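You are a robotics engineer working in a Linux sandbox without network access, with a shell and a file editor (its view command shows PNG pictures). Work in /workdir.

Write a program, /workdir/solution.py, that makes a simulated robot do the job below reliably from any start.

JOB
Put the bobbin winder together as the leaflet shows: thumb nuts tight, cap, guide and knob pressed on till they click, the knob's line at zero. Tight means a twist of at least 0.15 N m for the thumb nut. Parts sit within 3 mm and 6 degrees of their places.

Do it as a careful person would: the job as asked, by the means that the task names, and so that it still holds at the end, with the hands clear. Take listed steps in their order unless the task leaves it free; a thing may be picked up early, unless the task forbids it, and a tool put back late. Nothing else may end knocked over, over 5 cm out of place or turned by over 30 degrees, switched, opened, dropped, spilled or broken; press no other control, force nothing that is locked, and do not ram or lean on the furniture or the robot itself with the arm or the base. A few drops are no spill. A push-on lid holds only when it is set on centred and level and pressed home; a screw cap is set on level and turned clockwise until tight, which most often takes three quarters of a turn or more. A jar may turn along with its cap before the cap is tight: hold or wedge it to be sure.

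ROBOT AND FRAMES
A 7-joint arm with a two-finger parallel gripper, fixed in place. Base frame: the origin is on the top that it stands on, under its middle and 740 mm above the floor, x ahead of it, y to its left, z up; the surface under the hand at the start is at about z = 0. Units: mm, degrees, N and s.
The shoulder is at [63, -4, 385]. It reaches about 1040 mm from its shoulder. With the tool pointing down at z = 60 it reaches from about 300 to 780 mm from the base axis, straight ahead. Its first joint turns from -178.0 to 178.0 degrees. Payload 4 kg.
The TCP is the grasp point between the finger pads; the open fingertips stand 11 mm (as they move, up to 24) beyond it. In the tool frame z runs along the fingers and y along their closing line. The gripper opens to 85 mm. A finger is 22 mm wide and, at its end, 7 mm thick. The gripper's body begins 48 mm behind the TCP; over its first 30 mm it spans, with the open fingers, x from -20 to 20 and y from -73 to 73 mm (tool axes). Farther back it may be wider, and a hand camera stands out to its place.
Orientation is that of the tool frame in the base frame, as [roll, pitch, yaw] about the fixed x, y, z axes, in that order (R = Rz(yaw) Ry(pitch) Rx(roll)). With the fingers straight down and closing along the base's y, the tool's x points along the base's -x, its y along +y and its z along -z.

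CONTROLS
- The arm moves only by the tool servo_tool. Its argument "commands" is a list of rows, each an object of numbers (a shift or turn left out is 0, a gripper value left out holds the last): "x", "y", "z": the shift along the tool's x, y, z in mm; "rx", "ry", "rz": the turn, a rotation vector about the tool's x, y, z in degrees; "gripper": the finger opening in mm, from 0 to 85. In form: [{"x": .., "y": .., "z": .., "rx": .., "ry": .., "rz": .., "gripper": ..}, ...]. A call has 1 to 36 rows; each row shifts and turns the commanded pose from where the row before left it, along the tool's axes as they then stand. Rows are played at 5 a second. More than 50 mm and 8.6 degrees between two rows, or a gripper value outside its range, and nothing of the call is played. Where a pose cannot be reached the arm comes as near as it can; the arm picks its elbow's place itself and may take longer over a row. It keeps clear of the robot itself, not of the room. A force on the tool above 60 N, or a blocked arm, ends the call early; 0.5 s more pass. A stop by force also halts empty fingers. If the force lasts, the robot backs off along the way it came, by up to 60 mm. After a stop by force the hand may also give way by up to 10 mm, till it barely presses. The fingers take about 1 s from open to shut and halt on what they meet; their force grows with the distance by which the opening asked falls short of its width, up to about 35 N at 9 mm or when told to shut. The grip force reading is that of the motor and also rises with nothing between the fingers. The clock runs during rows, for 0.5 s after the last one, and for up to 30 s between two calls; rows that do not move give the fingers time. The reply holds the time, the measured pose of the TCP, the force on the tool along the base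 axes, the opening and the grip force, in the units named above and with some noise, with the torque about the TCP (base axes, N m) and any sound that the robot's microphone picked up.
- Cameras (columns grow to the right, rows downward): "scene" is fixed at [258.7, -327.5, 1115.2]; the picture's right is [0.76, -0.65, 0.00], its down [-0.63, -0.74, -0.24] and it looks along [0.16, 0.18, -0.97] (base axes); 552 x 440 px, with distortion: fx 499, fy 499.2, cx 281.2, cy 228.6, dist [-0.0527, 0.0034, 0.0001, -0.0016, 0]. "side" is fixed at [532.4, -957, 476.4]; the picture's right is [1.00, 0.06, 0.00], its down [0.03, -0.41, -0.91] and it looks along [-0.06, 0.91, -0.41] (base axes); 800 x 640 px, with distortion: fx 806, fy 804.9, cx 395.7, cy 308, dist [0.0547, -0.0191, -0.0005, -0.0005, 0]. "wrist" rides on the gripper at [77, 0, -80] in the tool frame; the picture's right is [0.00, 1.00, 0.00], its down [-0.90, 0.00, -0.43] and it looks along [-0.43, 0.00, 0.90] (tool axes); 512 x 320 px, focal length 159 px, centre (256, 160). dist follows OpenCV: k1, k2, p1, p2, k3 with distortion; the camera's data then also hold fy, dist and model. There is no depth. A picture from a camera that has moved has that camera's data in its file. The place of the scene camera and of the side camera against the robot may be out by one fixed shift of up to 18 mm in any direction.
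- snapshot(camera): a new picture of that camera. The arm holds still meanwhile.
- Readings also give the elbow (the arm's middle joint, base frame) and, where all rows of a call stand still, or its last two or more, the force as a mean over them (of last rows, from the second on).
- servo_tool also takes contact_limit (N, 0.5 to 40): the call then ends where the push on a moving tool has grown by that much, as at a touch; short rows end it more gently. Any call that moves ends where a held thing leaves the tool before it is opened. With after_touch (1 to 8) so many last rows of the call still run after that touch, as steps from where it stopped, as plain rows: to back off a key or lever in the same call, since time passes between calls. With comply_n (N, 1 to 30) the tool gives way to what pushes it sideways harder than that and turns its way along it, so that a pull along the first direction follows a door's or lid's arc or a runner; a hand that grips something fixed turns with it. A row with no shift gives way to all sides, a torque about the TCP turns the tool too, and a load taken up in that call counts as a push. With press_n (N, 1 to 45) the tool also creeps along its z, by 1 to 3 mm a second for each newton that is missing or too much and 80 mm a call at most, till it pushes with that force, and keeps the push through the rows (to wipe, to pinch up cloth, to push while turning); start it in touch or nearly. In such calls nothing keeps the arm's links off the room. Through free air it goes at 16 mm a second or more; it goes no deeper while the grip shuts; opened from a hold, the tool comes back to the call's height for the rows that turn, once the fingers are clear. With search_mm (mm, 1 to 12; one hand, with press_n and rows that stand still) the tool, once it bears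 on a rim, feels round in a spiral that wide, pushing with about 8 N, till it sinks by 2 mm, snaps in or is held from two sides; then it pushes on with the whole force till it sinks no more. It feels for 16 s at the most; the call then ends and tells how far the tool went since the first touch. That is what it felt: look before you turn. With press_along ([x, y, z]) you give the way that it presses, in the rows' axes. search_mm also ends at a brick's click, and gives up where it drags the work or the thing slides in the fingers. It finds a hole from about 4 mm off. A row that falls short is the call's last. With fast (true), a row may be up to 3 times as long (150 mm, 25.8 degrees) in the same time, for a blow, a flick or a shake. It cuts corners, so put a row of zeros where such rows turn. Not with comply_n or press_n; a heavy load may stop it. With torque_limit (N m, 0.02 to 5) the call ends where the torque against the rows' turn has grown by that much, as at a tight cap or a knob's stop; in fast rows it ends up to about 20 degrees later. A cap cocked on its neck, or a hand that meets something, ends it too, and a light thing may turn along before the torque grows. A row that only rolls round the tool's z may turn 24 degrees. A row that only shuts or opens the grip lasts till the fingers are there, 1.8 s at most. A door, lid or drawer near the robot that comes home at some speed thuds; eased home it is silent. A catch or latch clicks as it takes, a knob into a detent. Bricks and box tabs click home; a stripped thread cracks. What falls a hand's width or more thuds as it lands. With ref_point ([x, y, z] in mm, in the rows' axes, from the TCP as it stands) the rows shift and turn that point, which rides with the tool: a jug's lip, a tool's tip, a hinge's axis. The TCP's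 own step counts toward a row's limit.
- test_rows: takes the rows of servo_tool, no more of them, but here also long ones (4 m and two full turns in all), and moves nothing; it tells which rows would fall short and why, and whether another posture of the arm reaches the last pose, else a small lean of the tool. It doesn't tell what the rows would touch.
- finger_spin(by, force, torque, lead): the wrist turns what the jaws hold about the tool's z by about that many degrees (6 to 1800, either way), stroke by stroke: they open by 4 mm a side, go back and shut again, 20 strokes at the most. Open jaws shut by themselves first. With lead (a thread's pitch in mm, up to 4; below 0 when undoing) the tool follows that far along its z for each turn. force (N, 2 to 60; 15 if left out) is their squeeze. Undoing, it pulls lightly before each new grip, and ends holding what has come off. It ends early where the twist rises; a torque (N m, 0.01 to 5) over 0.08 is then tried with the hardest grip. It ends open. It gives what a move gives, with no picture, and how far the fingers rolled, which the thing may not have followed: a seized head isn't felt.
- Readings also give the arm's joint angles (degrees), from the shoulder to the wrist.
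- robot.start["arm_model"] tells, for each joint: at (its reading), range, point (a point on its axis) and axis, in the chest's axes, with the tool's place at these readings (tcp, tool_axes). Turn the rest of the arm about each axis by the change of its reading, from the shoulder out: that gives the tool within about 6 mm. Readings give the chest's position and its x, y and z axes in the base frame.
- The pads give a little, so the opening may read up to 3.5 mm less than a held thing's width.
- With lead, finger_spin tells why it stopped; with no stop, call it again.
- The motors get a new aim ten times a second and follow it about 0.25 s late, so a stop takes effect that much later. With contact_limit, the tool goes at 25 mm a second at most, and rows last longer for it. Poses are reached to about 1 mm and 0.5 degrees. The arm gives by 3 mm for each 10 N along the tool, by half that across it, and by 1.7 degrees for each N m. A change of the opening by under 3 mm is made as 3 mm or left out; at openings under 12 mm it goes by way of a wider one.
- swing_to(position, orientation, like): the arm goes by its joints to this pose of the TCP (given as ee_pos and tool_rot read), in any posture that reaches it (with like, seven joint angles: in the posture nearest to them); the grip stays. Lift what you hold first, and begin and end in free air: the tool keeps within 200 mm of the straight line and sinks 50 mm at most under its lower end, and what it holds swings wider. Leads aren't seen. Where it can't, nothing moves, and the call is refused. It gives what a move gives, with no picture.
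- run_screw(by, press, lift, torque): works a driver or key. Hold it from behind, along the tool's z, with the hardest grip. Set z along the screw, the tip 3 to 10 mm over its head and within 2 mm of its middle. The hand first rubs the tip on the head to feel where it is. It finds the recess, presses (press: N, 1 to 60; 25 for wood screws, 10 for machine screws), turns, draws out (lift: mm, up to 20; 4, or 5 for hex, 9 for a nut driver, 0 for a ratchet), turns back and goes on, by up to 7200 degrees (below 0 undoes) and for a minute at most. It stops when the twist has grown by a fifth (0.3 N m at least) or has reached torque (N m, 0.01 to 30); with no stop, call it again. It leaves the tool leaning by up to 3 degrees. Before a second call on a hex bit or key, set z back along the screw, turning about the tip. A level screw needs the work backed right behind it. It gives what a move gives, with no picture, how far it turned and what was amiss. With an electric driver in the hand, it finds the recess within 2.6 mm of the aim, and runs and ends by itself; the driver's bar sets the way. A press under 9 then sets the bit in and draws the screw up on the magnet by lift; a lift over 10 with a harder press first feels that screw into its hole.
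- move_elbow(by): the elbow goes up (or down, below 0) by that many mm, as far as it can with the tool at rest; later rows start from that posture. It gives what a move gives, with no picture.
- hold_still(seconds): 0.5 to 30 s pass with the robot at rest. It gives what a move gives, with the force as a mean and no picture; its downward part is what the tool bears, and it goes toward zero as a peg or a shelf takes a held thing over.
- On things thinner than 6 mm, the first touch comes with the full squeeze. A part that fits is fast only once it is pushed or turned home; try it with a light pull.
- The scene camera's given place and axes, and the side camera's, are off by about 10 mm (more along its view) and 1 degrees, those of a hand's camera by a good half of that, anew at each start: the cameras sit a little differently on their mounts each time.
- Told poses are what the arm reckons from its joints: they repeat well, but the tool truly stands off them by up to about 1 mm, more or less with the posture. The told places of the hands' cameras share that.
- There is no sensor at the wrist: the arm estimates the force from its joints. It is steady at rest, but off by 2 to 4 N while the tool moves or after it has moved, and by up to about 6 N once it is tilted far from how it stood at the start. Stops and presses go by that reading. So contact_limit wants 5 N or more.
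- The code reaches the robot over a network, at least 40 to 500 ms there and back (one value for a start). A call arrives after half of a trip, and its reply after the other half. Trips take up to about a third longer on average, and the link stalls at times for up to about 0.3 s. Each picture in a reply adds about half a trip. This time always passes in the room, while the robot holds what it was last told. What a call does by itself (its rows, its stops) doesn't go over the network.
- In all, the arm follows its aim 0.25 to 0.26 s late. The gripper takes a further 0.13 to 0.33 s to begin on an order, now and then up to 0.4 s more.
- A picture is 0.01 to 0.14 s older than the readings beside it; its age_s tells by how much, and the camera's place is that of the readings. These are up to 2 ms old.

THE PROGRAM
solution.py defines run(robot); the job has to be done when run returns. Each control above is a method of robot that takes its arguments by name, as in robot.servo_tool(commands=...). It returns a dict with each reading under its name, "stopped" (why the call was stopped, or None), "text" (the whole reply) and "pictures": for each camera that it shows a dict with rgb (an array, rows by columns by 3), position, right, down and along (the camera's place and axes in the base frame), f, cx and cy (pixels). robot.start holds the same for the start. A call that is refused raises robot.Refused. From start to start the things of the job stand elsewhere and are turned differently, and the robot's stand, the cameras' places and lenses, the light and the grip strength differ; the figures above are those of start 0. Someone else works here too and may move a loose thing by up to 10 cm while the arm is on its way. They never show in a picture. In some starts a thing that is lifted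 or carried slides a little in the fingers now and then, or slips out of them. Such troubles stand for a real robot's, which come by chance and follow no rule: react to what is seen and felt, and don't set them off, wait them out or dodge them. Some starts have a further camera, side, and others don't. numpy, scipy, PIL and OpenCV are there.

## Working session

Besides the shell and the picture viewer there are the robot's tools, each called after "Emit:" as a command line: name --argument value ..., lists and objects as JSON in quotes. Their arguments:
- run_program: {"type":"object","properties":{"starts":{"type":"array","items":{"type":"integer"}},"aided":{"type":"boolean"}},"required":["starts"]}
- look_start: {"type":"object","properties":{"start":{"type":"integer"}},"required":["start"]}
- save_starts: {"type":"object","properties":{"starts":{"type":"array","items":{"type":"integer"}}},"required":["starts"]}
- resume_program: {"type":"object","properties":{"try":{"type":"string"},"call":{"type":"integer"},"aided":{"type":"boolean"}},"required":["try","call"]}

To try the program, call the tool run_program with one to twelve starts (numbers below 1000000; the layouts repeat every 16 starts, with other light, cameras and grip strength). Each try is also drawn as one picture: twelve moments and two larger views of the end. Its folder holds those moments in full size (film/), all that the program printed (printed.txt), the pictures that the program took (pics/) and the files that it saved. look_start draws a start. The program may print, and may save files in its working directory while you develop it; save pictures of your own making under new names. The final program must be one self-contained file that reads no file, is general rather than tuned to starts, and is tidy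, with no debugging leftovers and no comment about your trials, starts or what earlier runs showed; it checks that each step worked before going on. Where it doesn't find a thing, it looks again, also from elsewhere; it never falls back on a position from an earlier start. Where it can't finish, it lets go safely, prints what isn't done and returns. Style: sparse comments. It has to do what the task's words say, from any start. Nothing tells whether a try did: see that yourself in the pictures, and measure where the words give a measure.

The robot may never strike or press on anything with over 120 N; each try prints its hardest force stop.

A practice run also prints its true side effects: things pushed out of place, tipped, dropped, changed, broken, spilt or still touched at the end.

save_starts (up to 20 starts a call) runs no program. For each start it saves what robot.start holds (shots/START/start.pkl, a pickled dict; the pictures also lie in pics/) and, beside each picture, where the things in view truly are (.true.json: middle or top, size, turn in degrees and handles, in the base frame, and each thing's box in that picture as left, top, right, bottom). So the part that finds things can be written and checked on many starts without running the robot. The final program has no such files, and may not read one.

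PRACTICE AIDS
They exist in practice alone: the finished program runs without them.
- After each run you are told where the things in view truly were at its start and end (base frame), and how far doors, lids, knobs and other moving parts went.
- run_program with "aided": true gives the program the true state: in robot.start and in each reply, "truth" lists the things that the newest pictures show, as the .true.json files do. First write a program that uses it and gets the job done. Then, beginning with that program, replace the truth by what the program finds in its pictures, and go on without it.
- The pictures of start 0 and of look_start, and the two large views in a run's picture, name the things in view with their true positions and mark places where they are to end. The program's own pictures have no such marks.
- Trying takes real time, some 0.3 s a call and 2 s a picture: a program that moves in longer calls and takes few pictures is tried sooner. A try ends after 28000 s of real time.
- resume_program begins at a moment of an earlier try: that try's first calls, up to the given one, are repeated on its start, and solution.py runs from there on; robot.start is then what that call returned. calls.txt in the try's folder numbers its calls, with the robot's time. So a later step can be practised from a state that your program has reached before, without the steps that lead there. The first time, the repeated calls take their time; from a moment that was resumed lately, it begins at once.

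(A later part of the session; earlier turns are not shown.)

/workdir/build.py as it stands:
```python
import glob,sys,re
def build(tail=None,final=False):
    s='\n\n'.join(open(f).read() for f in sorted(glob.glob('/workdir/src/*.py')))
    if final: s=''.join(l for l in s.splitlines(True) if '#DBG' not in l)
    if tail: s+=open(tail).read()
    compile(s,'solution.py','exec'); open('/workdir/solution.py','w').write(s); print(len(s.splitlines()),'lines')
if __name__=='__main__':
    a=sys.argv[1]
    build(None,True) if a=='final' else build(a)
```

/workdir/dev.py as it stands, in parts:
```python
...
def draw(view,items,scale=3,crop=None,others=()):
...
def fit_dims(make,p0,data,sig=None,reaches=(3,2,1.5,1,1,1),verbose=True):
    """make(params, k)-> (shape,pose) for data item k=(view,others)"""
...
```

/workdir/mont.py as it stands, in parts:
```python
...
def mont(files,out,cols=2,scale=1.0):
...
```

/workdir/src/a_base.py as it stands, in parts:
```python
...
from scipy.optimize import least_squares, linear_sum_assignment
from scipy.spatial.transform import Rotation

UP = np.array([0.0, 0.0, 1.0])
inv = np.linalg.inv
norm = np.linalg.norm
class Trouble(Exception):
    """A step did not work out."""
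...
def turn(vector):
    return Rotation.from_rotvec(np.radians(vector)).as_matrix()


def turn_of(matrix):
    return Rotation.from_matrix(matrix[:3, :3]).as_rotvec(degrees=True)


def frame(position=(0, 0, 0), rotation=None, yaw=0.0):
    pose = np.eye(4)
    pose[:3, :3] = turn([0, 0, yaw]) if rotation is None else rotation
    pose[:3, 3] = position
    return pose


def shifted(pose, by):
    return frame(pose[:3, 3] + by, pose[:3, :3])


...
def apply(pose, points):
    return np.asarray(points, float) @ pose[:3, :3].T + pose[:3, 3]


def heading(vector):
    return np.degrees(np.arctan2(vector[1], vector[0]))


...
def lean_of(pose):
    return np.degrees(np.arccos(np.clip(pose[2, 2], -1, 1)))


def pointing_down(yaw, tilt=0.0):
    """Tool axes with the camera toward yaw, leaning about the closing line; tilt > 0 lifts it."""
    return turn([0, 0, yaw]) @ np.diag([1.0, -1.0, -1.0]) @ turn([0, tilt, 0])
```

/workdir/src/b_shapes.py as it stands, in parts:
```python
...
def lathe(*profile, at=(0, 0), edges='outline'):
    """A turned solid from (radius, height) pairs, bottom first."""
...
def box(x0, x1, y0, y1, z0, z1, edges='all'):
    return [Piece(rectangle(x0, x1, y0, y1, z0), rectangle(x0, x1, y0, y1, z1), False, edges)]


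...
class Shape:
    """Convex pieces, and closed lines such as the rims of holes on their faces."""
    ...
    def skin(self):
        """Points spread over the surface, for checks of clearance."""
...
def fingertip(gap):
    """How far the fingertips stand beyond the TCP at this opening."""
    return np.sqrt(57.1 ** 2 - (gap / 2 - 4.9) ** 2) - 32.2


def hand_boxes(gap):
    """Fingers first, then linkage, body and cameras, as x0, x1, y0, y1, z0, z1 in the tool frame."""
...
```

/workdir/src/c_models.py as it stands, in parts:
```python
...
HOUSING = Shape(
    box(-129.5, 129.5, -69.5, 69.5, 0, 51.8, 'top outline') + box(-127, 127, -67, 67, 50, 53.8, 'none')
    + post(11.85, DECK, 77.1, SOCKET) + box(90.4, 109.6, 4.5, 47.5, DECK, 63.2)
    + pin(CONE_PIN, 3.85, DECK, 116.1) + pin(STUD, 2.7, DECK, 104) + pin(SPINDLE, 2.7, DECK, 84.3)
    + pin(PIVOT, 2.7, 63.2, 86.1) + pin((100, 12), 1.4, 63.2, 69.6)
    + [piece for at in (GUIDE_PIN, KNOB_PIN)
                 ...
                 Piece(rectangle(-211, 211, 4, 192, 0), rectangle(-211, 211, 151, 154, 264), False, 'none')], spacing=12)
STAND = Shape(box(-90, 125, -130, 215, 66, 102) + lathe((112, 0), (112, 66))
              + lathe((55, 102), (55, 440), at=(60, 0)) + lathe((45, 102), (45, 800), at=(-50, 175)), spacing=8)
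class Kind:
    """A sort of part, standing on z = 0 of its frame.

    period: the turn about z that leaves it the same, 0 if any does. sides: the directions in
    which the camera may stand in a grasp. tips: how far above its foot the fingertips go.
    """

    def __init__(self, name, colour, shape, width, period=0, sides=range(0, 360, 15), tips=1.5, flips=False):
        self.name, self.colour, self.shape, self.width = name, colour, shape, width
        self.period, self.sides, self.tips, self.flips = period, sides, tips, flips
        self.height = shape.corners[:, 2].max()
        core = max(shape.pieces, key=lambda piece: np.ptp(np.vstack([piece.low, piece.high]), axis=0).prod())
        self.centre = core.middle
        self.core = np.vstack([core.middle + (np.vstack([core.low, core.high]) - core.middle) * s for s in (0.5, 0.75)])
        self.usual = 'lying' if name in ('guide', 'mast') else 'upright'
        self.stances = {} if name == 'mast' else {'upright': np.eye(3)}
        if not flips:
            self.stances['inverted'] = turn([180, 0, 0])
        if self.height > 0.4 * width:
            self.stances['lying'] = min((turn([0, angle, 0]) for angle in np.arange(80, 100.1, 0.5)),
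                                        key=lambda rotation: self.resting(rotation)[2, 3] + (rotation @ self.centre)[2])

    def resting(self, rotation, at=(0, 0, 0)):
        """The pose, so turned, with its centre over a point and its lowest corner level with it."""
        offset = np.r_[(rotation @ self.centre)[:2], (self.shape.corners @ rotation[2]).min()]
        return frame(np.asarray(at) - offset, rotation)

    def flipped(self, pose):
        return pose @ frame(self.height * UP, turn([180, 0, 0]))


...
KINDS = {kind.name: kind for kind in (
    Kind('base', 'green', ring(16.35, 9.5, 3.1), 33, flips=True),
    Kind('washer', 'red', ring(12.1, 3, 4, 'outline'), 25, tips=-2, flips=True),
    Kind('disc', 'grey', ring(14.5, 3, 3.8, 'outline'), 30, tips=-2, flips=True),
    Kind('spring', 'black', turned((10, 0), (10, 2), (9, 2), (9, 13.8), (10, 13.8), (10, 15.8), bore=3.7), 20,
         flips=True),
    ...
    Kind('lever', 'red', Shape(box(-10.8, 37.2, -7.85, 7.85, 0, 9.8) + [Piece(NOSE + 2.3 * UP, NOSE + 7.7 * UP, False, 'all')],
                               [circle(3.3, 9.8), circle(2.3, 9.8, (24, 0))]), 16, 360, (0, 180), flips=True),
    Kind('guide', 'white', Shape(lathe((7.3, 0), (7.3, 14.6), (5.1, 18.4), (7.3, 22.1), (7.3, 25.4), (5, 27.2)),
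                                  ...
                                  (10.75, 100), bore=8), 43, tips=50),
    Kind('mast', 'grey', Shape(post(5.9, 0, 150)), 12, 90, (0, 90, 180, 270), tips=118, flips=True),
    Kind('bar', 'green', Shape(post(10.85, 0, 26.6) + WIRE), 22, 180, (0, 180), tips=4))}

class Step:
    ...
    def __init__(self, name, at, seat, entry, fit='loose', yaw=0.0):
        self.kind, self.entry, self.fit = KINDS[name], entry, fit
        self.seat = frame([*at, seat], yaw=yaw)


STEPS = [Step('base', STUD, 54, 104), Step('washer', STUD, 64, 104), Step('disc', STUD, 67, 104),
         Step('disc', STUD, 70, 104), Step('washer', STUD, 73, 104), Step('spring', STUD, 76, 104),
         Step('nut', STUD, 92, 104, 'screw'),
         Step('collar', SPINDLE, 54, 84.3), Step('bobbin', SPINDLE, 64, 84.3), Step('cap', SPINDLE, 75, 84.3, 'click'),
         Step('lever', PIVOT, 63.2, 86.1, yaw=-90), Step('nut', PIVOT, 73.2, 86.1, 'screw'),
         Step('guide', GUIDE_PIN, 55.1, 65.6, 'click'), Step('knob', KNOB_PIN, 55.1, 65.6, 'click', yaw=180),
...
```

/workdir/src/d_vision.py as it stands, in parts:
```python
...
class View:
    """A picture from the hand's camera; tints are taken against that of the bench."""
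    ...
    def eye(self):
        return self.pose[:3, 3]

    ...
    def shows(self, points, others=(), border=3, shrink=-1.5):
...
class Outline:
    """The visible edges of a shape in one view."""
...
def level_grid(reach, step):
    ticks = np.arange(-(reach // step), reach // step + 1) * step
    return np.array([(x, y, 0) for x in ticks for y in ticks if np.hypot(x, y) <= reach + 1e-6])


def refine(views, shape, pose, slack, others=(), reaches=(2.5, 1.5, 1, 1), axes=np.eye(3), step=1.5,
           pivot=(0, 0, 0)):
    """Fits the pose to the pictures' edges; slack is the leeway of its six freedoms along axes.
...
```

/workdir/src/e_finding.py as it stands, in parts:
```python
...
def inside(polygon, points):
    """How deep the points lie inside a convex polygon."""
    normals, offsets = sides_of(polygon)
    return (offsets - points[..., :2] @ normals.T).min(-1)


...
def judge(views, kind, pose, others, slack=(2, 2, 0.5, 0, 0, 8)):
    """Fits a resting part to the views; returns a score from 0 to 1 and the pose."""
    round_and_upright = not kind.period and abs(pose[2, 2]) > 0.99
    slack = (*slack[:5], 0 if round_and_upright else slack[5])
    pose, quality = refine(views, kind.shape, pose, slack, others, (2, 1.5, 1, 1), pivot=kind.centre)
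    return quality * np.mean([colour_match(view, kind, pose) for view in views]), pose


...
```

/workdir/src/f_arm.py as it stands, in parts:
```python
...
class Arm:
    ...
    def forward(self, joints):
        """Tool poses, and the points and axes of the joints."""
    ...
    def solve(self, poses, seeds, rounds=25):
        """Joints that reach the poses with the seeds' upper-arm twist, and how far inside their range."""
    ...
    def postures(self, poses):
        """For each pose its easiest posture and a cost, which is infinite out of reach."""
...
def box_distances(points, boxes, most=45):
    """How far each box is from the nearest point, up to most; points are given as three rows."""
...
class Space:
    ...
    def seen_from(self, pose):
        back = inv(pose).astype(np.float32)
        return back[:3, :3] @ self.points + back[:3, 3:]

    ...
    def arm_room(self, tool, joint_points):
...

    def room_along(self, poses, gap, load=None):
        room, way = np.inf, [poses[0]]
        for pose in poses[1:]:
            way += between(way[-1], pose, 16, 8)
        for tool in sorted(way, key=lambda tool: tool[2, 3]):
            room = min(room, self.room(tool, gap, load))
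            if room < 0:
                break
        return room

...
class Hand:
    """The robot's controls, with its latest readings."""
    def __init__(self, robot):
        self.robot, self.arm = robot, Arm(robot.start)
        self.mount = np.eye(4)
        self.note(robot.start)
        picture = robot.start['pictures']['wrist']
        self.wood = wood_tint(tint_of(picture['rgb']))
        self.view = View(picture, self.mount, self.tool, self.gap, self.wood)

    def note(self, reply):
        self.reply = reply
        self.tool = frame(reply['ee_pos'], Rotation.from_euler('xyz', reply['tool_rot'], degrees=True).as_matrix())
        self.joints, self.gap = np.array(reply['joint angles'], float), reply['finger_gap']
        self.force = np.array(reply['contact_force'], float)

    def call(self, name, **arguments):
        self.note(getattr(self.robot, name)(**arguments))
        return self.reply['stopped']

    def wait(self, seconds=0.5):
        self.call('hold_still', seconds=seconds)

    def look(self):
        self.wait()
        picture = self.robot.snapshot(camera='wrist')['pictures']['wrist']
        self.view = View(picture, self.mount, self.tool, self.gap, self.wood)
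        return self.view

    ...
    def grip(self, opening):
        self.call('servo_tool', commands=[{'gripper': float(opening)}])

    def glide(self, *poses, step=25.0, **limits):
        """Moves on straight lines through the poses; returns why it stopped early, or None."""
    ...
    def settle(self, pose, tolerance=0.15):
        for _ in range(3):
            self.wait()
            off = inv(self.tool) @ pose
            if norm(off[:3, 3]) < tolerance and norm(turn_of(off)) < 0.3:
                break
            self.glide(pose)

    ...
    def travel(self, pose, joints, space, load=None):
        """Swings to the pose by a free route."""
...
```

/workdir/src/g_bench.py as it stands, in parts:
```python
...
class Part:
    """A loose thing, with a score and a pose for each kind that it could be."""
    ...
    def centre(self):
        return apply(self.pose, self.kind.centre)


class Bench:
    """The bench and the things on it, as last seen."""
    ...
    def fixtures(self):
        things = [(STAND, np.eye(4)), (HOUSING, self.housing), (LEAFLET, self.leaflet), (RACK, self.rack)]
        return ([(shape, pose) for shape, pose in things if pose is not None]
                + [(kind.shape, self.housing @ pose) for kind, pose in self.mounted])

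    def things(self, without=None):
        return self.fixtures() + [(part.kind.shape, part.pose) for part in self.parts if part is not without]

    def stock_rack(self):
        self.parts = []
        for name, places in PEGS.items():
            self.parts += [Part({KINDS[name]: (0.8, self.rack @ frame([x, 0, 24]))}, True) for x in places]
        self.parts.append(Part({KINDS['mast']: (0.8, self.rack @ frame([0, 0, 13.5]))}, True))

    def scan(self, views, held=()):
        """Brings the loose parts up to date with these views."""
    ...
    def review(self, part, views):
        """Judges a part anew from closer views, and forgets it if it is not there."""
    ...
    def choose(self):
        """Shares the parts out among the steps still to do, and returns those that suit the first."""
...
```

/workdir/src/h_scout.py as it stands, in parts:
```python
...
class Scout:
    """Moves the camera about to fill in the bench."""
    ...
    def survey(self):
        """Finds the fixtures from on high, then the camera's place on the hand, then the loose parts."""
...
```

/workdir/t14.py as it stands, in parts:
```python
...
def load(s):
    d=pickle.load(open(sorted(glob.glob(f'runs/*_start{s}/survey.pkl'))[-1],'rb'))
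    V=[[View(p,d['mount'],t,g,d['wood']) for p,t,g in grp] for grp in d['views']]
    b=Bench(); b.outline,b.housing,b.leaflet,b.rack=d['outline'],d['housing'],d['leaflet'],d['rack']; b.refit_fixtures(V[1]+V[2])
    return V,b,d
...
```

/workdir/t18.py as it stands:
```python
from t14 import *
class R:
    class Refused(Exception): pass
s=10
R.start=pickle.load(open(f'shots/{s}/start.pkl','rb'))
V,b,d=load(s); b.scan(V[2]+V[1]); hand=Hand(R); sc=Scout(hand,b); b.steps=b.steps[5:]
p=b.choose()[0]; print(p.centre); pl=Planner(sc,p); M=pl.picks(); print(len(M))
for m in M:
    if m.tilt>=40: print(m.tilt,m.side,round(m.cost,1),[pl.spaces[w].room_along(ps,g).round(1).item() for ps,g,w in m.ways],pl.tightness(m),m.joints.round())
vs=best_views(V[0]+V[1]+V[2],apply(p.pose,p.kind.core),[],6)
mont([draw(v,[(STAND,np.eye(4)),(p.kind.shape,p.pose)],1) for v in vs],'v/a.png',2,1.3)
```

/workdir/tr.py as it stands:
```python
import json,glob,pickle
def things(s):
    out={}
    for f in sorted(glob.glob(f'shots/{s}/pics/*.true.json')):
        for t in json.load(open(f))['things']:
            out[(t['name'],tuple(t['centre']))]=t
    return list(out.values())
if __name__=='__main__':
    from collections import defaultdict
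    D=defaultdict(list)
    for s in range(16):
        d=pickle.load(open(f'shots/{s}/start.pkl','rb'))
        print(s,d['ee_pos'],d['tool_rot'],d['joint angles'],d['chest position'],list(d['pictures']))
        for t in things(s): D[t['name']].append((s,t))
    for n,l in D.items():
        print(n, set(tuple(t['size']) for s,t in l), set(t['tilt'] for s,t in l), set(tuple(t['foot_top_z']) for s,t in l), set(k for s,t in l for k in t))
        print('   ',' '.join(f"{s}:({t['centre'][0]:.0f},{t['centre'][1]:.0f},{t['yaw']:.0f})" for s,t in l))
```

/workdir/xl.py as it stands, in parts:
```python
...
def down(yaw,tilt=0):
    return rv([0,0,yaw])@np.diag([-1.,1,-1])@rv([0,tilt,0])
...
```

View /workdir/v/a.png

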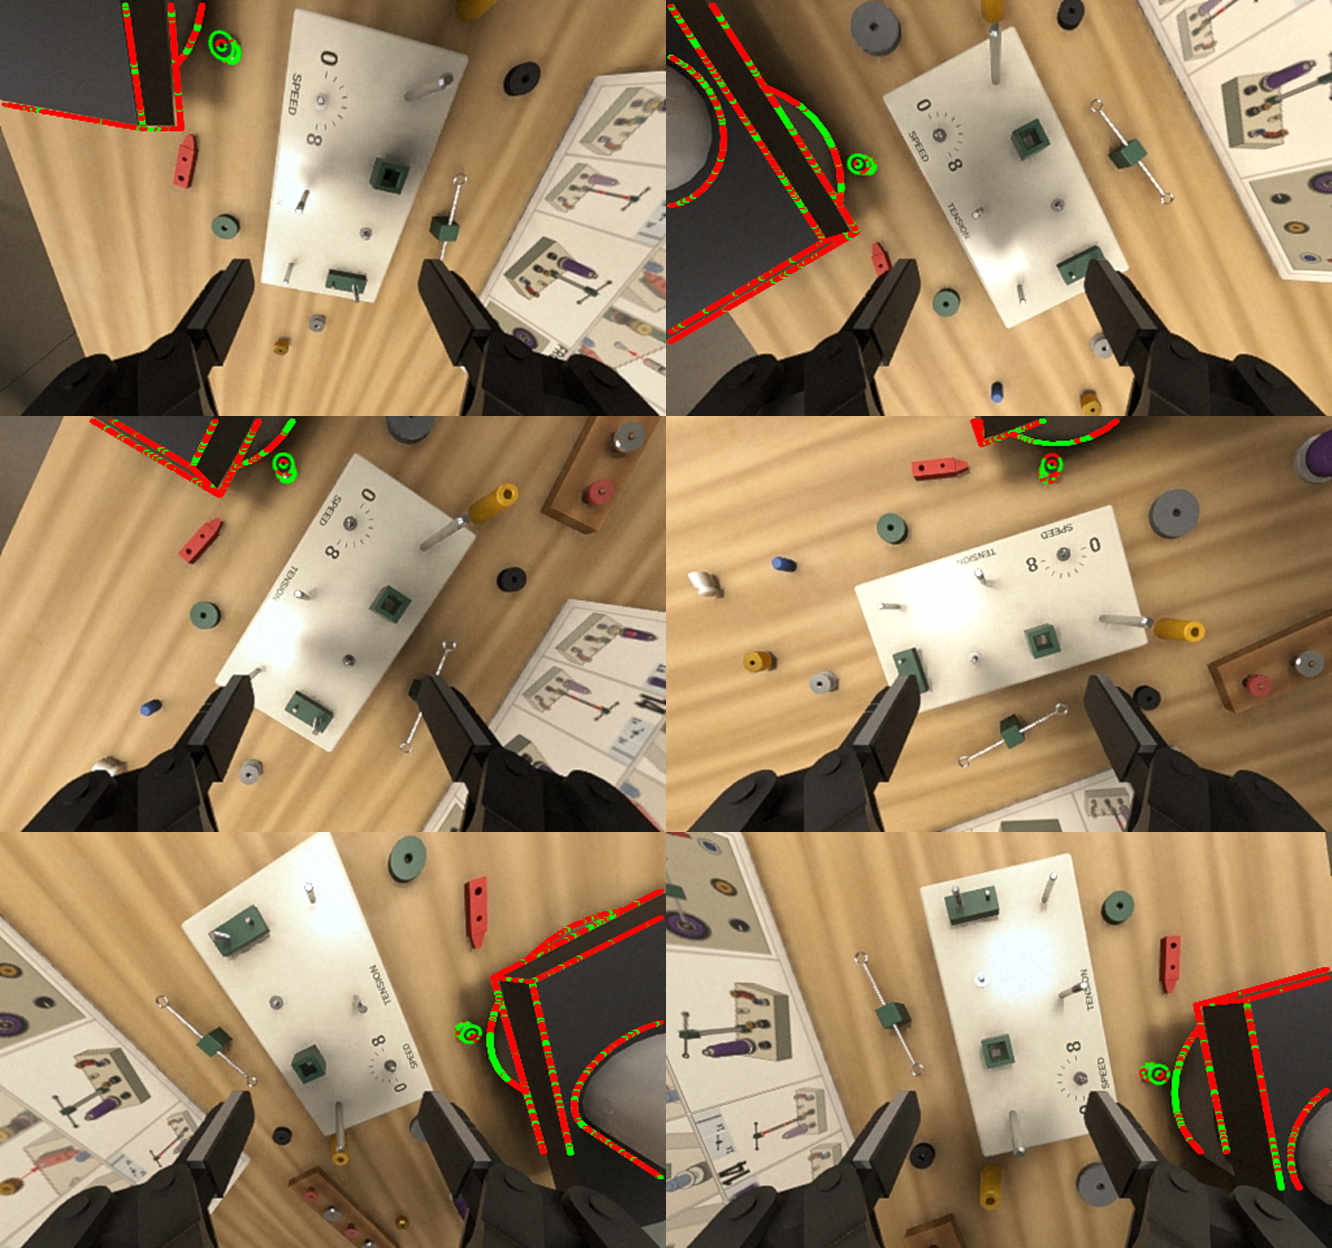

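```bash
cd /workdir; cat >> t18.py <<'E'
print('----')
for m in M:
    if m.tilt>=30 and 180<m.side<=250:
        sp=pl.spaces[1]; print(m.tilt,m.side,box_distances(sp.seen_from(m.tool),hand_boxes(35)).round().astype(int).tolist())
E
timeout 100 python t18.py | sed -n '/----/,$p'
```

```text
----
50 195 [8, 34, 8, 30, 21, 13, 5, 0, 0, 0, 0, 0, 33, 45]
50 210 [5, 33, 4, 26, 12, 8, 4, 0, 0, 0, 0, 3, 29, 44]
50 225 [6, 33, 2, 26, 4, 7, 0, 0, 11, 0, 18, 25, 26, 26]
40 195 [8, 31, 9, 32, 16, 16, 9, 1, 8, 8, 17, 0, 18, 34]
60 225 [5, 33, 1, 25, 4, 6, 2, 0, 11, 0, 14, 14, 34, 45]
60 210 [4, 33, 3, 26, 15, 7, 12, 0, 0, 0, 0, 5, 42, 45]
60 240 [8, 36, 1, 28, 0, 9, 0, 0, 11, 0, 8, 14, 24, 24]
60 195 [6, 33, 8, 30, 26, 12, 6, 0, 0, 0, 0, 0, 42, 28]
50 240 [8, 35, 2, 28, 0, 10, 0, 0, 7, 0, 5, 31, 20, 7]
40 210 [6, 33, 5, 28, 6, 11, 0, 0, 9, 6, 17, 6, 20, 20]
40 225 [7, 34, 3, 27, 1, 9, 0, 0, 12, 0, 16, 24, 23, 6]
30 195 [10, 28, 11, 30, 10, 20, 3, 10, 18, 13, 27, 13, 8, 9]
40 240 [8, 36, 2, 29, 0, 11, 0, 0, 3, 0, 3, 33, 16, 0]
```

```bash
cd /workdir; cat > t19.py <<'E'
from t14 import *
def mk(p,k):
    return Shape(box(p['x0'],p['x1'],p['y0'],p['y1'],p['z0'],p['z1'])+lathe((p['r'],0),(p['r'],p['z0']),at=(p['cx'],p['cy']))),np.eye(4)
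ims=[]
for s in (10,15,13,7,4):
    V,b,d=load(s); A=[v for v in V[1]+V[2] if v.shows(np.array([[120,-120,100.],[120,0,100],[120,200,100]])).any()]
    p=fit_dims(mk,dict(x0=-90,x1=123,y0=-128,y1=213,z0=68,z1=100,r=110,cx=0,cy=0),[(v,[]) for v in A],reaches=(4,3,2,1.5,1,1))
    A.sort(key=lambda v:-len(Outline(v,*mk(p,0)).points))
    if s in (10,13,7): ims+=[draw(v,[mk(p,0)],1) for v in A[:2]]
mont(ims,'v/a.png',2,1.3)
E
timeout 300 python t19.py
```

```text
x0=-90.00(1.34) x1=121.75(0.06) y0=-127.94(0.02) y1=213.24(0.14) z0=67.26(0.08) z1=100.66(0.07) r=111.24(0.11) cx=0.60(0.12) cy=3.31(0.07) | q 0.69 med 0.33
x0=-89.95(0.06) x1=119.90(0.02) y0=-129.45(0.03) y1=215.42(0.05) z0=67.91(0.06) z1=100.94(0.05) r=110.91(0.07) cx=-1.56(0.07) cy=1.38(0.08) | q 0.74 med 0.27
x0=-90.00(1.34) x1=121.63(0.27) y0=-129.31(0.41) y1=217.22(0.29) z0=69.97(0.26) z1=100.07(0.23) r=109.30(0.22) cx=-1.35(0.26) cy=3.09(0.14) | q 0.77 med 0.18
x0=-90.00(1.34) x1=119.35(0.10) y0=-129.92(0.08) y1=215.52(0.14) z0=67.20(0.11) z1=101.12(0.08) r=109.75(0.39) cx=-1.55(0.43) cy=0.08(0.14) | q 0.97 med 0.18
x0=-87.91(0.09) x1=121.77(0.04) y0=-129.43(0.04) y1=215.55(0.04) z0=66.69(0.06) z1=99.73(0.04) r=111.85(0.32) cx=0.83(0.36) cy=0.60(0.14) | q 0.74 med 0.20
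```

```bash
cd /workdir; python - <<'E'
s=open('src/c_models.py').read()
s=s.replace("box(-90, 125, -130, 215, 66, 102) + lathe((112, 0), (112, 66))","box(-90, 122, -130, 216, 67, 101) + lathe((111, 0), (111, 67))")
s=s.replace('''    period: the turn about z that leaves it the same, 0 if any does. sides: the directions in
    which the camera may stand in a grasp. tips: how far above its foot the fingertips go.
''','''    period: the turn about z that leaves it the same, 0 if any does. square: it has flat sides to be
    taken by. tips: how far above its foot the fingertips go. flips: it is the same upside down.
''')
s=s.replace("sides=range(0, 360, 15), tips","square=False, tips").replace("self.period, self.sides, self.tips, self.flips = period, sides, tips, flips","self.period, self.square, self.tips, self.flips = period, square, tips, flips")
s=s.replace("360, (0, 180), flips","360, True, flips").replace("90, (0, 90, 180, 270), tips","90, True, tips").replace("180, (0, 180), tips","180, True, tips")
open('src/c_models.py','w').write(s)
s=open('src/f_arm.py').read()
s=s.replace('''    def call(self, name, **arguments):
        self.note(getattr(self.robot, name)(**arguments))
''','''    def call(self, name, **arguments):
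        self.note(getattr(self.robot, name)(**arguments))
        trace(self, name, arguments)  #DBG
''')
s=s.replace('''        self.view = View(picture, self.mount, self.tool, self.gap, self.wood)
        return self.view''','''        self.view = View(picture, self.mount, self.tool, self.gap, self.wood)
        keep(self, picture)  #DBG
        return self.view''')
s=s.replace("    def room_along(self, poses, gap, load=None):","    def room_along(self, poses, gap, least=0.0):").replace("room = min(room, self.room(tool, gap, load))\n            if room < 0:","room = min(room, self.room(tool, gap))\n            if room < least:")
open('src/f_arm.py','w').write(s)
s=open('src/g_bench.py').read()
s=s.replace('''    def stock_rack(self):''','''    def free_spots(self, foot, near, without):
        """Clear places on the bench within easy reach, best first."""
        spots = level_grid(640, 30) + foot
        spots = spots[(norm(spots - foot, axis=1) > 300) & (inside(self.outline, spots) > 90)]
        taken = np.vstack([apply(pose, shape.skin()[::5])[:, :2] for shape, pose in self.things(without)])
        clear = cKDTree(taken).query(spots[:, :2])[0]
        merit = np.minimum(clear, 130) - 0.05 * norm(spots - near, axis=1) - 0.15 * abs(norm(spots - foot, axis=1) - 470)
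        chosen = []
        for index in np.argsort(-merit):
            if clear[index] > 45 and all(norm(spots[index] - spot) > 70 for spot in chosen):
                chosen.append(spots[index])
        return chosen

    def stock_rack(self):''')
open('src/g_bench.py','w').write(s)
s=open('src/a_base.py').read()
s=s.replace("from scipy.spatial.transform","from scipy.spatial import cKDTree\nfrom scipy.spatial.transform")
open('src/a_base.py','w').write(s)
E
cat > src/i_grasps.py <<'E'
# ---------------------------------------------------------------- planning grasps

BACK_OFF = 75.0


def backed(tool, distance):
    return tool @ frame([0, 0, -distance])


def tip_corners(rotation, gap):
    """The corners of a fingertip about the TCP, the lower one first."""
    corners = np.array([[-11, 0, fingertip(gap)], [11, 0, fingertip(gap)]]) @ rotation.T
    return corners[np.argsort(corners[:, 2].round(6), kind='stable')]


def level_grasp(width, height, tips, tilt, lean=0):
    """The tool's pose about a thing that rests on the origin, with the camera toward +x."""
    rotation = pointing_down(0, tilt)
    slant, rise = np.radians(max(abs(tilt), 0.01)), 0.75 * min(height - tips, 16)
    ahead = min(rise / np.tan(slant), 22 / np.cos(slant) - rise * np.tan(slant))
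    offset = (ahead - rise * np.tan(slant)) / 2 * (1 if tilt >= 0 else -1)
    grasp = frame([-offset, 0, 0] - tip_corners(rotation, width)[0], rotation)
    return frame([0, 0, tips + (width / 2 + 14) * np.sin(np.radians(abs(lean)))], turn([lean, 0, 0])) @ grasp


def raising_grasp(kind, tilt):
    """The tool's pose about an upright part such that it can also lie on the side away from the fingers."""
    rotation = pointing_down(0, tilt)
    low, high = tip_corners(rotation, kind.width)
    reach = min(kind.width / 2 - 1.5, 8) * np.sign(tilt)
    return frame([reach - high[0], 0, max(kind.tips, 1.5) - low[2]], rotation)


class Move:
    """A pose of the tool at a part, with the ways there and back and what it all costs."""

    def __init__(self, tool, pose, width, cost=0.0):
        self.tool, self.hold, self.width, self.cost = tool, inv(tool) @ pose, width, cost
        self.opening = min(width + 15, 85)
        self.there = self.back = self.joints = self.stance = None
        self.checked = False

    @property
    def pose(self):
        return self.tool @ self.hold


class Planner:
    """Finds ways to take a part and to set it down. With fine, it tries more and accepts less room."""

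    def __init__(self, scout, part, fine=False):
        self.scout, self.arm, self.part, self.kind, self.fine = scout, scout.hand.arm, part, part.kind, fine
        self.with_part, self.without_part = scout.space(), scout.space(part)

    def carrying_picks(self, tilts, leans=(0,)):
        """Grasps that leave the part as it rests."""
        kind, pose = self.kind, self.part.pose
        corners = apply(pose, kind.shape.corners)
        floor, height = corners[:, 2].min(), np.ptp(corners[:, 2])
        foot = np.r_[apply(pose, kind.shape.middle)[:2], floor]
        standing = abs(pose[2, 2]) > 0.7
        tips = (kind.tips if self.part.racked else max(kind.tips, 0.4)) if standing else max(1.5, height / 2 - 8)
        all_round = standing and not kind.square
        first = heading(pose[:, 0 if standing else 2])
        moves = []
        for side in first + np.arange(0, 360, (5 if self.fine else 15) if all_round else 90):
            place = frame(foot, yaw=side)
            width = kind.width if all_round else np.ptp(corners @ place[:3, 1])
            held = pose @ frame(yaw=(side - first) * np.sign(pose[2, 2])) if all_round and not kind.period else pose
            for tilt, lean in itertools.product(tilts, (0,) if all_round else leans):
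                cost = 0.012 * abs(tilt) + 0.008 * max(-tilt, 0) + 0.1 * abs(lean) + (width > kind.width + 9)
                if width < 70:
                    moves.append(Move(place @ level_grasp(width, height, tips, tilt, lean), held, width, cost))
        return self.with_ways(moves)

    def raising_picks(self):
        """Grasps of a lying part that also serve to stand it up."""
        kind, pose, moves = self.kind, self.part.pose, []
        for pose, tilt in itertools.product([pose, kind.flipped(pose)][:1 + kind.flips], (45, -45, 35, -35, 55, -55)):
            turned_pose = pose @ frame(yaw=heading(-pose[2, :2] * np.sign(tilt)))
            moves.append(Move(turned_pose @ raising_grasp(kind, tilt), pose if kind.period else turned_pose,
                              kind.width, 0.02 * abs(abs(tilt) - 45) + 0.3 * (tilt < 0)))
        return self.with_ways(moves)

    def with_ways(self, picks):
        lift = 5 if not self.part.racked else 32 if self.kind.name == 'mast' else 10
        for pick in picks:
            lifted = shifted(pick.tool, lift * UP)
            pick.opening += 10 * (self.kind.height > 50)
            pick.there = [backed(pick.tool, BACK_OFF), pick.tool], pick.opening, self.with_part
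            pick.back = [pick.tool, lifted, backed(lifted, BACK_OFF)], pick.width, self.without_part
        return self.reachable(picks)

    def places(self, hold, width, poses, rise):
        """Ways to lower the part, so held, from this far above any of the poses."""
        moves = []
        for pose in poses:
            tool = pose @ inv(hold)
            lowest = tool[2, 3] + tip_corners(tool[:3, :3], width)[0, 2]
            above = max(0, apply(pose, self.kind.shape.corners)[:, 2].min() + 0.4 - lowest) * UP
            move = Move(shifted(tool, above), shifted(pose, above), width)
            move.opening = min(width + 11, 85)
            move.there = [shifted(tool, rise * UP), move.tool], width, self.without_part
            move.back = [move.tool, backed(move.tool, BACK_OFF)], move.opening, self.without_part
            moves.append(move)
        return self.reachable(moves)

    def reachable(self, moves):
        """The moves that the arm can make from end to end, cheapest first."""
        if not moves:
            return []
        joints, costs = self.arm.postures([move.tool for move in moves])
        for ends in ([move.back[0][-1] for move in moves], [move.there[0][0] for move in moves]):
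            found, spare = self.arm.solve(np.array(ends), joints)
            costs[(spare < 1) | (abs(found - joints).max(1) > 50)] = np.inf
        for move, start, cost in zip(moves, found, costs):
            move.joints, move.cost = start, move.cost + cost
        return sorted((move for move in moves if np.isfinite(move.cost)), key=lambda move: move.cost)

    def cheapest(self, moves):
        """The cheapest move once tight clearance is charged for; None if none is free."""
        while moves:
            move = min(moves, key=lambda move: move.cost)
            if move.checked:
                return move if np.isfinite(move.cost) else None
            move.cost, move.checked = move.cost + self.tightness(move), True
        return None

    def tightness(self, move):
        room, least = np.inf, -3.5 if self.fine else 0.0
        for poses, gap, space in (move.there, move.back):
            room = min(room, space.room_along(poses, gap, least))
            if room < least:
                return np.inf
        start, space = move.there[0][0], self.without_part
        wide = min(space.arm_room(start, self.arm.forward(move.joints[None])[1][0]), space.room(start, move.there[1]) + 5)
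        return np.inf if wide < 0 else max(0, 1 - room / 4) ** 2 + max(0, 1 - wide / 30)

    def fitting(self, step, hold, width):
        """The best way to fit the part, so held, or None."""
        seat = self.scout.bench.housing @ step.seat
        poses = [seat @ frame(yaw=yaw) for yaw in range(0, 360, self.kind.period or 15)]
        return self.cheapest(self.places(hold, width, poses, step.entry - step.seat[2, 3] + step.hover))

    def direct_pick(self, step):
        """The best pick that also serves to fit the part, or None."""
        if self.part.pose[2, 2] > 0.7:
            picks = self.carrying_picks(range(-6, 7, 2) if step.fit == 'screw' else self.tilts())
        else:
            picks = self.raising_picks() if self.part.pose[2, 2] > -0.7 and step.fit != 'screw' else []
        groups = {}
        for pick in picks:
            groups.setdefault((pick.hold.round(1) + 0.0).tobytes(), []).append(pick)
        best, least = None, np.inf
        for moves in groups.values():
            pick = self.cheapest(moves) if moves[0].cost < least else None
            place = pick and pick.cost < least and self.fitting(step, pick.hold, pick.width)
            if place and pick.cost + place.cost < least:
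                best, least = pick, pick.cost + place.cost
        return best

    def tilts(self):
        return range(-40, 61, 5 if self.fine else 10)

    def pick(self, step):
        """The best pick; if it has a stance, the part is first to be set down in that."""
        pick = self.direct_pick(step)
        if pick is None and abs(self.part.pose[2, 2]) < 0.7:
            pick = self.cheapest(self.raising_picks())
            if pick:
                pick.stance = np.eye(3)
        if pick is None:
            pick = self.cheapest(self.carrying_picks(self.tilts(), range(-32, 33, 8)))
            if pick:
                pick.stance = pick.pose[:3, :3]
        return pick

    def staging(self, step, hold, width, stance):
        """A way to set the part down where it can well be taken again, or None."""
        fallback = None
        for spot in self.scout.bench.free_spots(self.arm.foot, self.part.centre, self.part)[:6]:
            poses = [self.kind.resting(turn([0, 0, yaw]) @ stance, spot) for yaw in range(0, 360, 20)]
            moves = self.places(hold, width, poses, 45)
            for _ in range(len(moves) if self.kind.square or stance[2, 2] < 0.7 else 1):
                move = self.cheapest(moves)
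                if move is None:
                    break
                moves.remove(move)
                fallback = fallback or move
                later = copy.copy(self)
                later.part = Part({self.kind: (1, self.kind.resting(move.pose[:3, :3], spot))})
                later.with_part = self.without_part
                if later.direct_pick(step):
                    return move
        return fallback
E
python - <<'E'
s=open('/workdir/src/c_models.py').read()
s=s.replace('''        self.seat = frame([*at, seat], yaw=yaw)
''','''        self.seat = frame([*at, seat], yaw=yaw)
        self.hover = 25.0
''')
open('/workdir/src/c_models.py','w').write(s)
E
cat > t17.py <<'E'
from t14 import *
class R:
    class Refused(Exception): pass
def tl(m): return int(round(np.degrees(np.arcsin(m.tool[2,0]))))
for s in map(int,sys.argv[1:]):
    R.start=pickle.load(open(f'shots/{s}/start.pkl','rb'))
    V,b,d=load(s); b.scan(V[2]+V[1]); hand=Hand(R); sc=Scout(hand,b); out=[]; t=time.time()
    while b.steps:
        st=b.steps[0]; c=b.choose()
        if not c: out.append(st.kind.name+':MISSING'); b.steps.pop(0); continue
        p=c[0]; txt=st.kind.name+':'
        for k in range(4):
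            pl=Planner(sc,p); r=pl.pick(st)
            if not r: pl=Planner(sc,p,True); r=pl.pick(st); txt+='F'
            if not r: txt+='NONE'; break
            txt+=f'{tl(r)}'+(f'L{np.degrees(np.arcsin(r.tool[2,1])):.0f}' if abs(r.tool[2,1])>.05 else '')+(f'w{r.width:.0f}' if r.width>p.kind.width+5 else '')+(f'({r.cost:.1f})' if r.cost>1.5 else '')
            if r.stance is None: break
            m=pl.staging(st,r.hold,r.width,r.stance)
            if not m: txt+='NOSTAGE'; break
            txt+='>'; p.options[p.kind]=(1,m.pose)
        out.append(txt); b.parts.remove(p); b.mounted.append((st.kind,st.seat)); b.steps.pop(0)
    print(s,round(time.time()-t),' '.join(out))
E
export OMP_NUM_THREADS=1; (timeout 400 python -u t17.py 0 1 2 3 4 5 > /tmp/o1 2>&1 &) ; timeout 400 python -u t17.py 6 7 10 13 15 > /tmp/o2 2>&1; sleep 15; cat /tmp/o1 /tmp/o2
```

```text
0 4 base:-30 washer:-10 disc:-10 disc:-20 washer:-10 spring:-20 nut:2 collar:10 bobbin:0 cap:0 lever:0 nut:6 guide:0>-45 knob:0 pad:-30 holder:0 cone:-10 mast:0 bar:0
1 3 base:-20 washer:-10 disc:-10 disc:-20 washer:-10 spring:10 nut:0 collar:10 bobbin:0 cap:0 lever:20 nut:6 guide:20>35 knob:30 pad:-20 holder:-20 cone:-10 mast:0 bar:0
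2 3 base:-20 washer:-10 disc:-10 disc:-20 washer:-10 spring:-10 nut:6 collar:0 bobbin:0 cap:0 lever:20w62>0 nut:0 guide:-45 knob:-30 pad:-10 holder:-10 cone:-20 mast:0 bar:30
3 3 base:-20 washer:-10 disc:-10 disc:-20 washer:-10 spring:10 nut:-30>2 collar:10 bobbin:10 cap:0 lever:0 nut:0 guide:-35 knob:30 pad:-10 holder:10 cone:0 mast:0 bar:20
4 2 base:-30 washer:-10 disc:-10 disc:-20 washer:-10 spring:10 nut:-2 collar:0 bobbin:0 cap:0 lever:0 nut:40>2 guide:-45 knob:-40 pad:-10 holder:-20 cone:-10 mast:0 bar:0L16(1.8)>0
5 2 base:-10 washer:-10 disc:-10 disc:-20 washer:-10 spring:10 nut:0 collar:10 bobbin:10 cap:0 lever:-10 nut:30>-6 guide:0>-45 knob:0 pad:-20 holder:-20 cone:-20 mast:0 bar:10
6 3 base:20 washer:-10 disc:-10 disc:20 washer:-10 spring:40 nut:6 collar:0 bobbin:0 cap:0 lever:0 nut:6 guide:0>-35 knob:-20 pad:-20 holder:30 cone:10 mast:0 bar:0L-16(1.8)>0
7 4 base:0 washer:0 disc:0 disc:20 washer:10 spring:0 nut:0 collar:-10 bobbin:10 cap:-10 lever:30w62(1.7)>10 nut:0 guide:0>-45 knob:60(2.9)>10 pad:10 holder:30 cone:0 mast:30 bar:-30
10 4 base:-20 washer:-20 disc:-20 disc:-20 washer:-20 spring:F30(4.3) nut:6 collar:-10 bobbin:-10 cap:-10 lever:-30 nut:4 guide:-45 knob:-40(1.8) pad:-30 holder:-20 cone:-10 mast:0 bar:-10
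13 4 base:-20 washer:-10 disc:-10 disc:20 washer:-10 spring:-20 nut:20>-2 collar:-10 bobbin:0 cap:0 lever:-10 nut:-6 guide:20>55 knob:-30(1.8) pad:-20 holder:-10 cone:0 mast:0 bar:0
15 3 base:-20 washer:-20 disc:-20 disc:-20 washer:-20 spring:-20 nut:6 collar:-20 bobbin:-20 cap:-20 lever:-20 nut:6 guide:0>-35 knob:-30 pad:-10 holder:-30 cone:10 mast:0 bar:20
```

```bash
cd /workdir; python - <<'E'
s=open('src/i_grasps.py').read()
s=s.replace("picks = self.carrying_picks(range(-6, 7, 2) if step.fit == 'screw' else self.tilts())","picks = self.carrying_picks(self.spinning_tilts(step) if step.fit == 'screw' else self.tilts())")
s=s.replace('''    def pick(self, step):''','''    def spinning_tilts(self, step):
        """The least slant at which the arm gets a nut to its thread."""
        kind = self.kind
        for slant in range(0, 13, 2):
            tilts = [tilt for tilt in {slant, -slant}
                     if self.fitting(step, inv(level_grasp(kind.width, kind.height, kind.tips, tilt)), kind.width)]
            if tilts:
                return tilts
        return []

    def pick(self, step):''')
open('src/i_grasps.py','w').write(s)
E
cat > src/j_job.py <<'E'
# ---------------------------------------------------------------- the work

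class Job:
    """Takes the parts one by one and fits them."""

    def __init__(self, robot):
        self.hand, self.bench = Hand(robot), Bench()
        self.scout = Scout(self.hand, self.bench)
        self.part = self.hold = self.width = None

    @property
    def load(self):
        return self.part.kind.shape, self.hold

    @property
    def held_pose(self):
        return self.hand.tool @ self.hold

    def take(self, part, pick):
        hand, bench, kind = self.hand, self.bench, part.kind
        planned = part.pose
        hand.grip(pick.opening)
        hand.travel(pick.there[0][0], pick.joints, self.scout.space())
        views = [hand.look()]
        bench.review(part, views)
        bench.scan(views)
        if part not in bench.choose() or norm(part.centre - apply(planned, kind.centre)) > 8:
            raise Trouble('the part is not as it seemed')
        tool = part.pose @ inv(planned) @ pick.tool
        if hand.glide(backed(tool, BACK_OFF - 10), backed(tool, 25)) or hand.glide(backed(tool, 4), step=4, contact_limit=8):
            raise Trouble('the fingers met something')
        views.append(hand.look())
        score, pose = judge(views, kind, part.pose, bench.things(part), (2, 2, 1, 0, 0, 4))
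        print('   near', round(score, 2), (pose[:3, 3] - part.pose[:3, 3]).round(2), pose[2, 3].round(2))  #DBG
        part.options[kind] = score, pose
        tool = pose @ inv(planned) @ pick.tool
        hand.glide(tool, step=1.5, contact_limit=8)
        hand.settle(tool)
        hold = inv(hand.tool) @ pose @ inv(planned) @ pick.pose
        hand.grip(0)
        hand.wait()
        if not 0.6 * pick.width - 3 < hand.gap < pick.width + 3:
            raise Trouble('the part is not between the fingers')
        self.part, self.hold, self.width = part, hold, pick.width
        hand.glide(hand.tool @ inv(pick.tool) @ pick.back[0][1], step=4, contact_limit=15)
        hand.glide(backed(hand.tool, BACK_OFF))
        self.measure(hand.look())

    def measure(self, view):
        """Finds how the part sits between the fingers."""
        kind, axes = self.part.kind, view.tool[:3, :3]
        pivot = apply(inv(self.hold), [0, 0, fingertip(self.width) - 5])
        pose, quality = refine([view], kind.shape, view.tool @ self.hold, (1.5, 0.7, 0.7, 1, 3, 2 if kind.period else 0.1), axes=axes, pivot=pivot)
        hold = inv(view.tool) @ pose
        print('   measure', round(quality, 2), (apply(hold, pivot) - apply(self.hold, pivot)).round(2), turn_of(hold @ inv(self.hold)).round(1))  #DBG
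        self.hold = hold
        return quality

    def sight_housing(self, view):
        bench = self.bench
        others = bench.fixtures()[len(bench.fixtures()) - len(bench.mounted):] + [(self.part.kind.shape, self.held_pose)]
        pose, quality = refine([view], HOUSING, bench.housing, (1.5, 1.5, 1, 0.1, 0.1, 0.5), others, step=2)
        print('   housing', round(quality, 2), (pose[:3, 3] - bench.housing[:3, 3]).round(2), turn_of(pose @ inv(bench.housing)).round(2))  #DBG
        return pose

    def fit(self, step):
        hand, bench, kind = self.hand, self.bench, step.kind
        place = Planner(self.scout, self.part).fitting(step, self.hold, self.width)
        if place is None:
            raise Trouble('the part cannot be fitted as it is held')
        hand.travel(place.there[0][0], place.joints, self.scout.space(self.part), self.load)
        seat = shifted(inv(bench.housing) @ place.pose, 0)
        lowest = seat[2, 3]

        def at(height):
            return housing @ shifted(seat, (height - lowest) * UP) @ inv(self.hold)

        def height():
            return (inv(housing) @ self.held_pose)[2, 3]

        for rise in (5, 3):
            view = hand.look()
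            self.measure(view)
            housing = self.sight_housing(view)
            print('   off', (inv(housing) @ self.held_pose)[:3, 3].round(2) - [*seat[:2, 3], step.entry])  #DBG
            hand.glide(at(step.entry + rise), step=6, contact_limit=8)
        hand.settle(at(step.entry + 3))
        stopped = hand.glide(at(max(step.entry - 6, lowest)), step=1, contact_limit=6)
        print('   entered', stopped, round(height(), 1))  #DBG
        if stopped and height() > step.entry - 4:
            hand.call('servo_tool', commands=[{}] * 3, press_n=8, search_mm=4, press_along=(-UP @ hand.tool[:3, :3]).tolist())
            print('   searched', hand.reply['text'][:300], round(height(), 1))  #DBG
        if height() > lowest + 6:
            stopped = hand.glide(shifted(hand.tool, (lowest + 5 - height()) * UP), step=4, contact_limit=8)
        stopped = hand.glide(shifted(hand.tool, (lowest - 3 - height()) * UP), step=1, contact_limit=6)
        hand.wait()
        print('   seated', stopped, round(height(), 1), 'want', round(lowest, 1), hand.force, ((inv(housing) @ self.held_pose)[:2, 3] - seat[:2, 3]).round(2))  #DBG
        if step.fit == 'click':
            hand.call('servo_tool', commands=[{}] * 15, press_n=30, press_along=(-UP @ hand.tool[:3, :3]).tolist())
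            print('   pressed', hand.reply['text'][:400], round(height(), 1))  #DBG
            hand.look()
        if step.fit == 'screw':
            for _ in range(4):
                hand.call('finger_spin', by=720, force=15, torque=0.25, lead=1.0)
                print('   spun', hand.reply['text'][:500], round(height(), 1))  #DBG
                hand.look()
                if hand.reply['stopped']:
                    break
        hand.grip(place.opening)
        bench.parts.remove(self.part)
        bench.mounted.append((kind, shifted(seat, (step.seat[2, 3] - lowest) * UP)))
        self.part = None
        hand.glide(backed(hand.tool, 12), step=4)
        hand.glide(backed(hand.tool, BACK_OFF - 12))
        view = hand.look()
        pose, quality = refine([view], kind.shape, housing @ bench.mounted[-1][1], (1, 1, 2, 1, 1, 3), pivot=kind.centre)
        print('   check', round(quality, 2), (inv(housing @ step.seat) @ pose)[:3, 3].round(2), lean_of(pose).round(1))  #DBG

    def set_down(self, step, stance):
        hand, part = self.hand, self.part
        place = Planner(self.scout, part).staging(step, self.hold, self.width, stance)
        if place is None:
            raise Trouble('there is no place to set the part down')
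        hand.travel(place.there[0][0], place.joints, self.scout.space(part), self.load)
        hand.glide(shifted(place.tool, 6 * UP), step=5, contact_limit=8)
        hand.glide(shifted(place.tool, -2 * UP), step=1, contact_limit=6)
        part.options, part.racked = {part.kind: (0.6, part.kind.resting(self.held_pose[:3, :3], apply(self.held_pose, part.kind.centre) * [1, 1, 0]))}, False
        hand.grip(place.opening)
        self.part = None
        hand.glide(backed(hand.tool, BACK_OFF))

    def do(self, step):
        for _ in range(5):
            checkpoint(self)  #DBG
            part = self.bench.choose()[0]
            pick = Planner(self.scout, part).pick(step) or Planner(self.scout, part, True).pick(step)
            print(step.kind.name, 't', self.hand.reply['time'], part.centre.round(), 'tilt', np.degrees(np.arcsin(pick.tool[2, 0])).round(), 'stage' * (pick.stance is not None))  #DBG
            try:
                self.take(part, pick)
            except Trouble as trouble:
                print('   TROUBLE', trouble)  #DBG
                self.hand.grip(pick.opening)
                self.hand.glide(pick.there[0][0])
                continue
            if pick.stance is not None:
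                self.set_down(step, pick.stance)
            else:
                self.fit(step)
                return

    def assemble(self):
        if self.bench.housing is None:
            self.scout.survey()
        while self.bench.steps:
            self.do(self.bench.steps[0])
            self.bench.steps.pop(0)


def run(robot):
    Job(robot).assemble()
E
cat > tail_dev.py <<'E'


import pickle,os,glob,time,traceback
np.set_printoptions(precision=2,suppress=True,linewidth=200)
LOG=[]; JOB=[]; CALLS=open('trace.txt','w')
def trace(hand,name,a):
    r=hand.reply; extra={k:v for k,v in a.items() if k not in('commands','position','orientation','like')}
    head=[l for l in r['text'].splitlines() if not l.startswith(('time:','ee_pos','tool_rot','contact_force','moment','finger_gap','gripper_force','joint angles','elbow','chest'))]
    print(r['time'],name,len(a.get('commands',[])),extra,r['ee_pos'],'F',r['contact_force'],'M',r['moment'],'gap',r['finger_gap'],r['gripper_force'],r['stopped'],head,file=CALLS,flush=True)
def keep(hand,picture):
    j=JOB[0]
    LOG.append(dict(picture=picture,tool=hand.tool,gap=hand.gap,time=hand.reply['time'],step=len(STEPS)-len(j.bench.steps),hold=None if j.part is None else j.hold))
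def state_of(job):
    b=job.bench
    return dict(start=job.start0,time=job.hand.reply['time'],mount=job.hand.mount,wood=job.hand.wood,home=job.scout.home,outline=b.outline,housing=b.housing,leaflet=b.leaflet,rack=b.rack,
      parts=[({k.name:v for k,v in p.options.items()},p.racked,p.kind.name) for p in b.parts],mounted=[(k.name,p) for k,p in b.mounted],done=len(STEPS)-len(b.steps))
def checkpoint(job):
    job.hand.wait(); s=state_of(job); pickle.dump(s,open(f"state_{s['time']:07.1f}.pkl",'wb'))
def restore(robot):
    t=robot.start['time']; folder=open('/workdir/resume.txt').read().strip()
    f=min(glob.glob(f'/workdir/runs/{folder}/state_*.pkl'),key=lambda f:abs(float(f[-11:-4])-t)); s=pickle.load(open(f,'rb')); print('resume',f,t)
    class R: start=s['start']
    job=Job(R); h,b=job.hand,job.bench; h.robot=robot; h.note(robot.start); h.mount=s['mount']; h.view.pose=h.view.told@h.mount; job.start0=s['start']
    b.outline,b.housing,b.leaflet,b.rack=s['outline'],s['housing'],s['leaflet'],s['rack']
    for o,r,n in s['parts']:
        p=Part({KINDS[k]:v for k,v in o.items()},r); p.kind=KINDS[n]; b.parts.append(p)
    b.mounted=[(KINDS[k],p) for k,p in s['mounted']]; b.steps=STEPS[s['done']:]
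    return job
def run(robot):
    if robot.start['time']>0: job=restore(robot)
    else: job=Job(robot); job.start0=dict(robot.start)
    JOB.append(job); keep(job.hand,job.start0['pictures']['wrist'])
    import builtins; out=open('log.txt','w'); quiet=builtins.print
    def both(*a,**k):
        if 'file' in k: return quiet(*a,**k)
        quiet(*a,file=out,flush=True)
        if not str(a[0]).startswith('   ') and (not LOUD or 0): pass
    LOUD=False; globals()['print']=both
    try: job.assemble()
    except Exception: print(traceback.format_exc()); quiet(traceback.format_exc()[-600:])
    quiet('left',len(job.bench.steps),'cpu',round(time.process_time()))
    pickle.dump((LOG,state_of(job)),open('views.pkl','wb'))
E
python build.py tail_dev.py
```

```text
1705 lines
```

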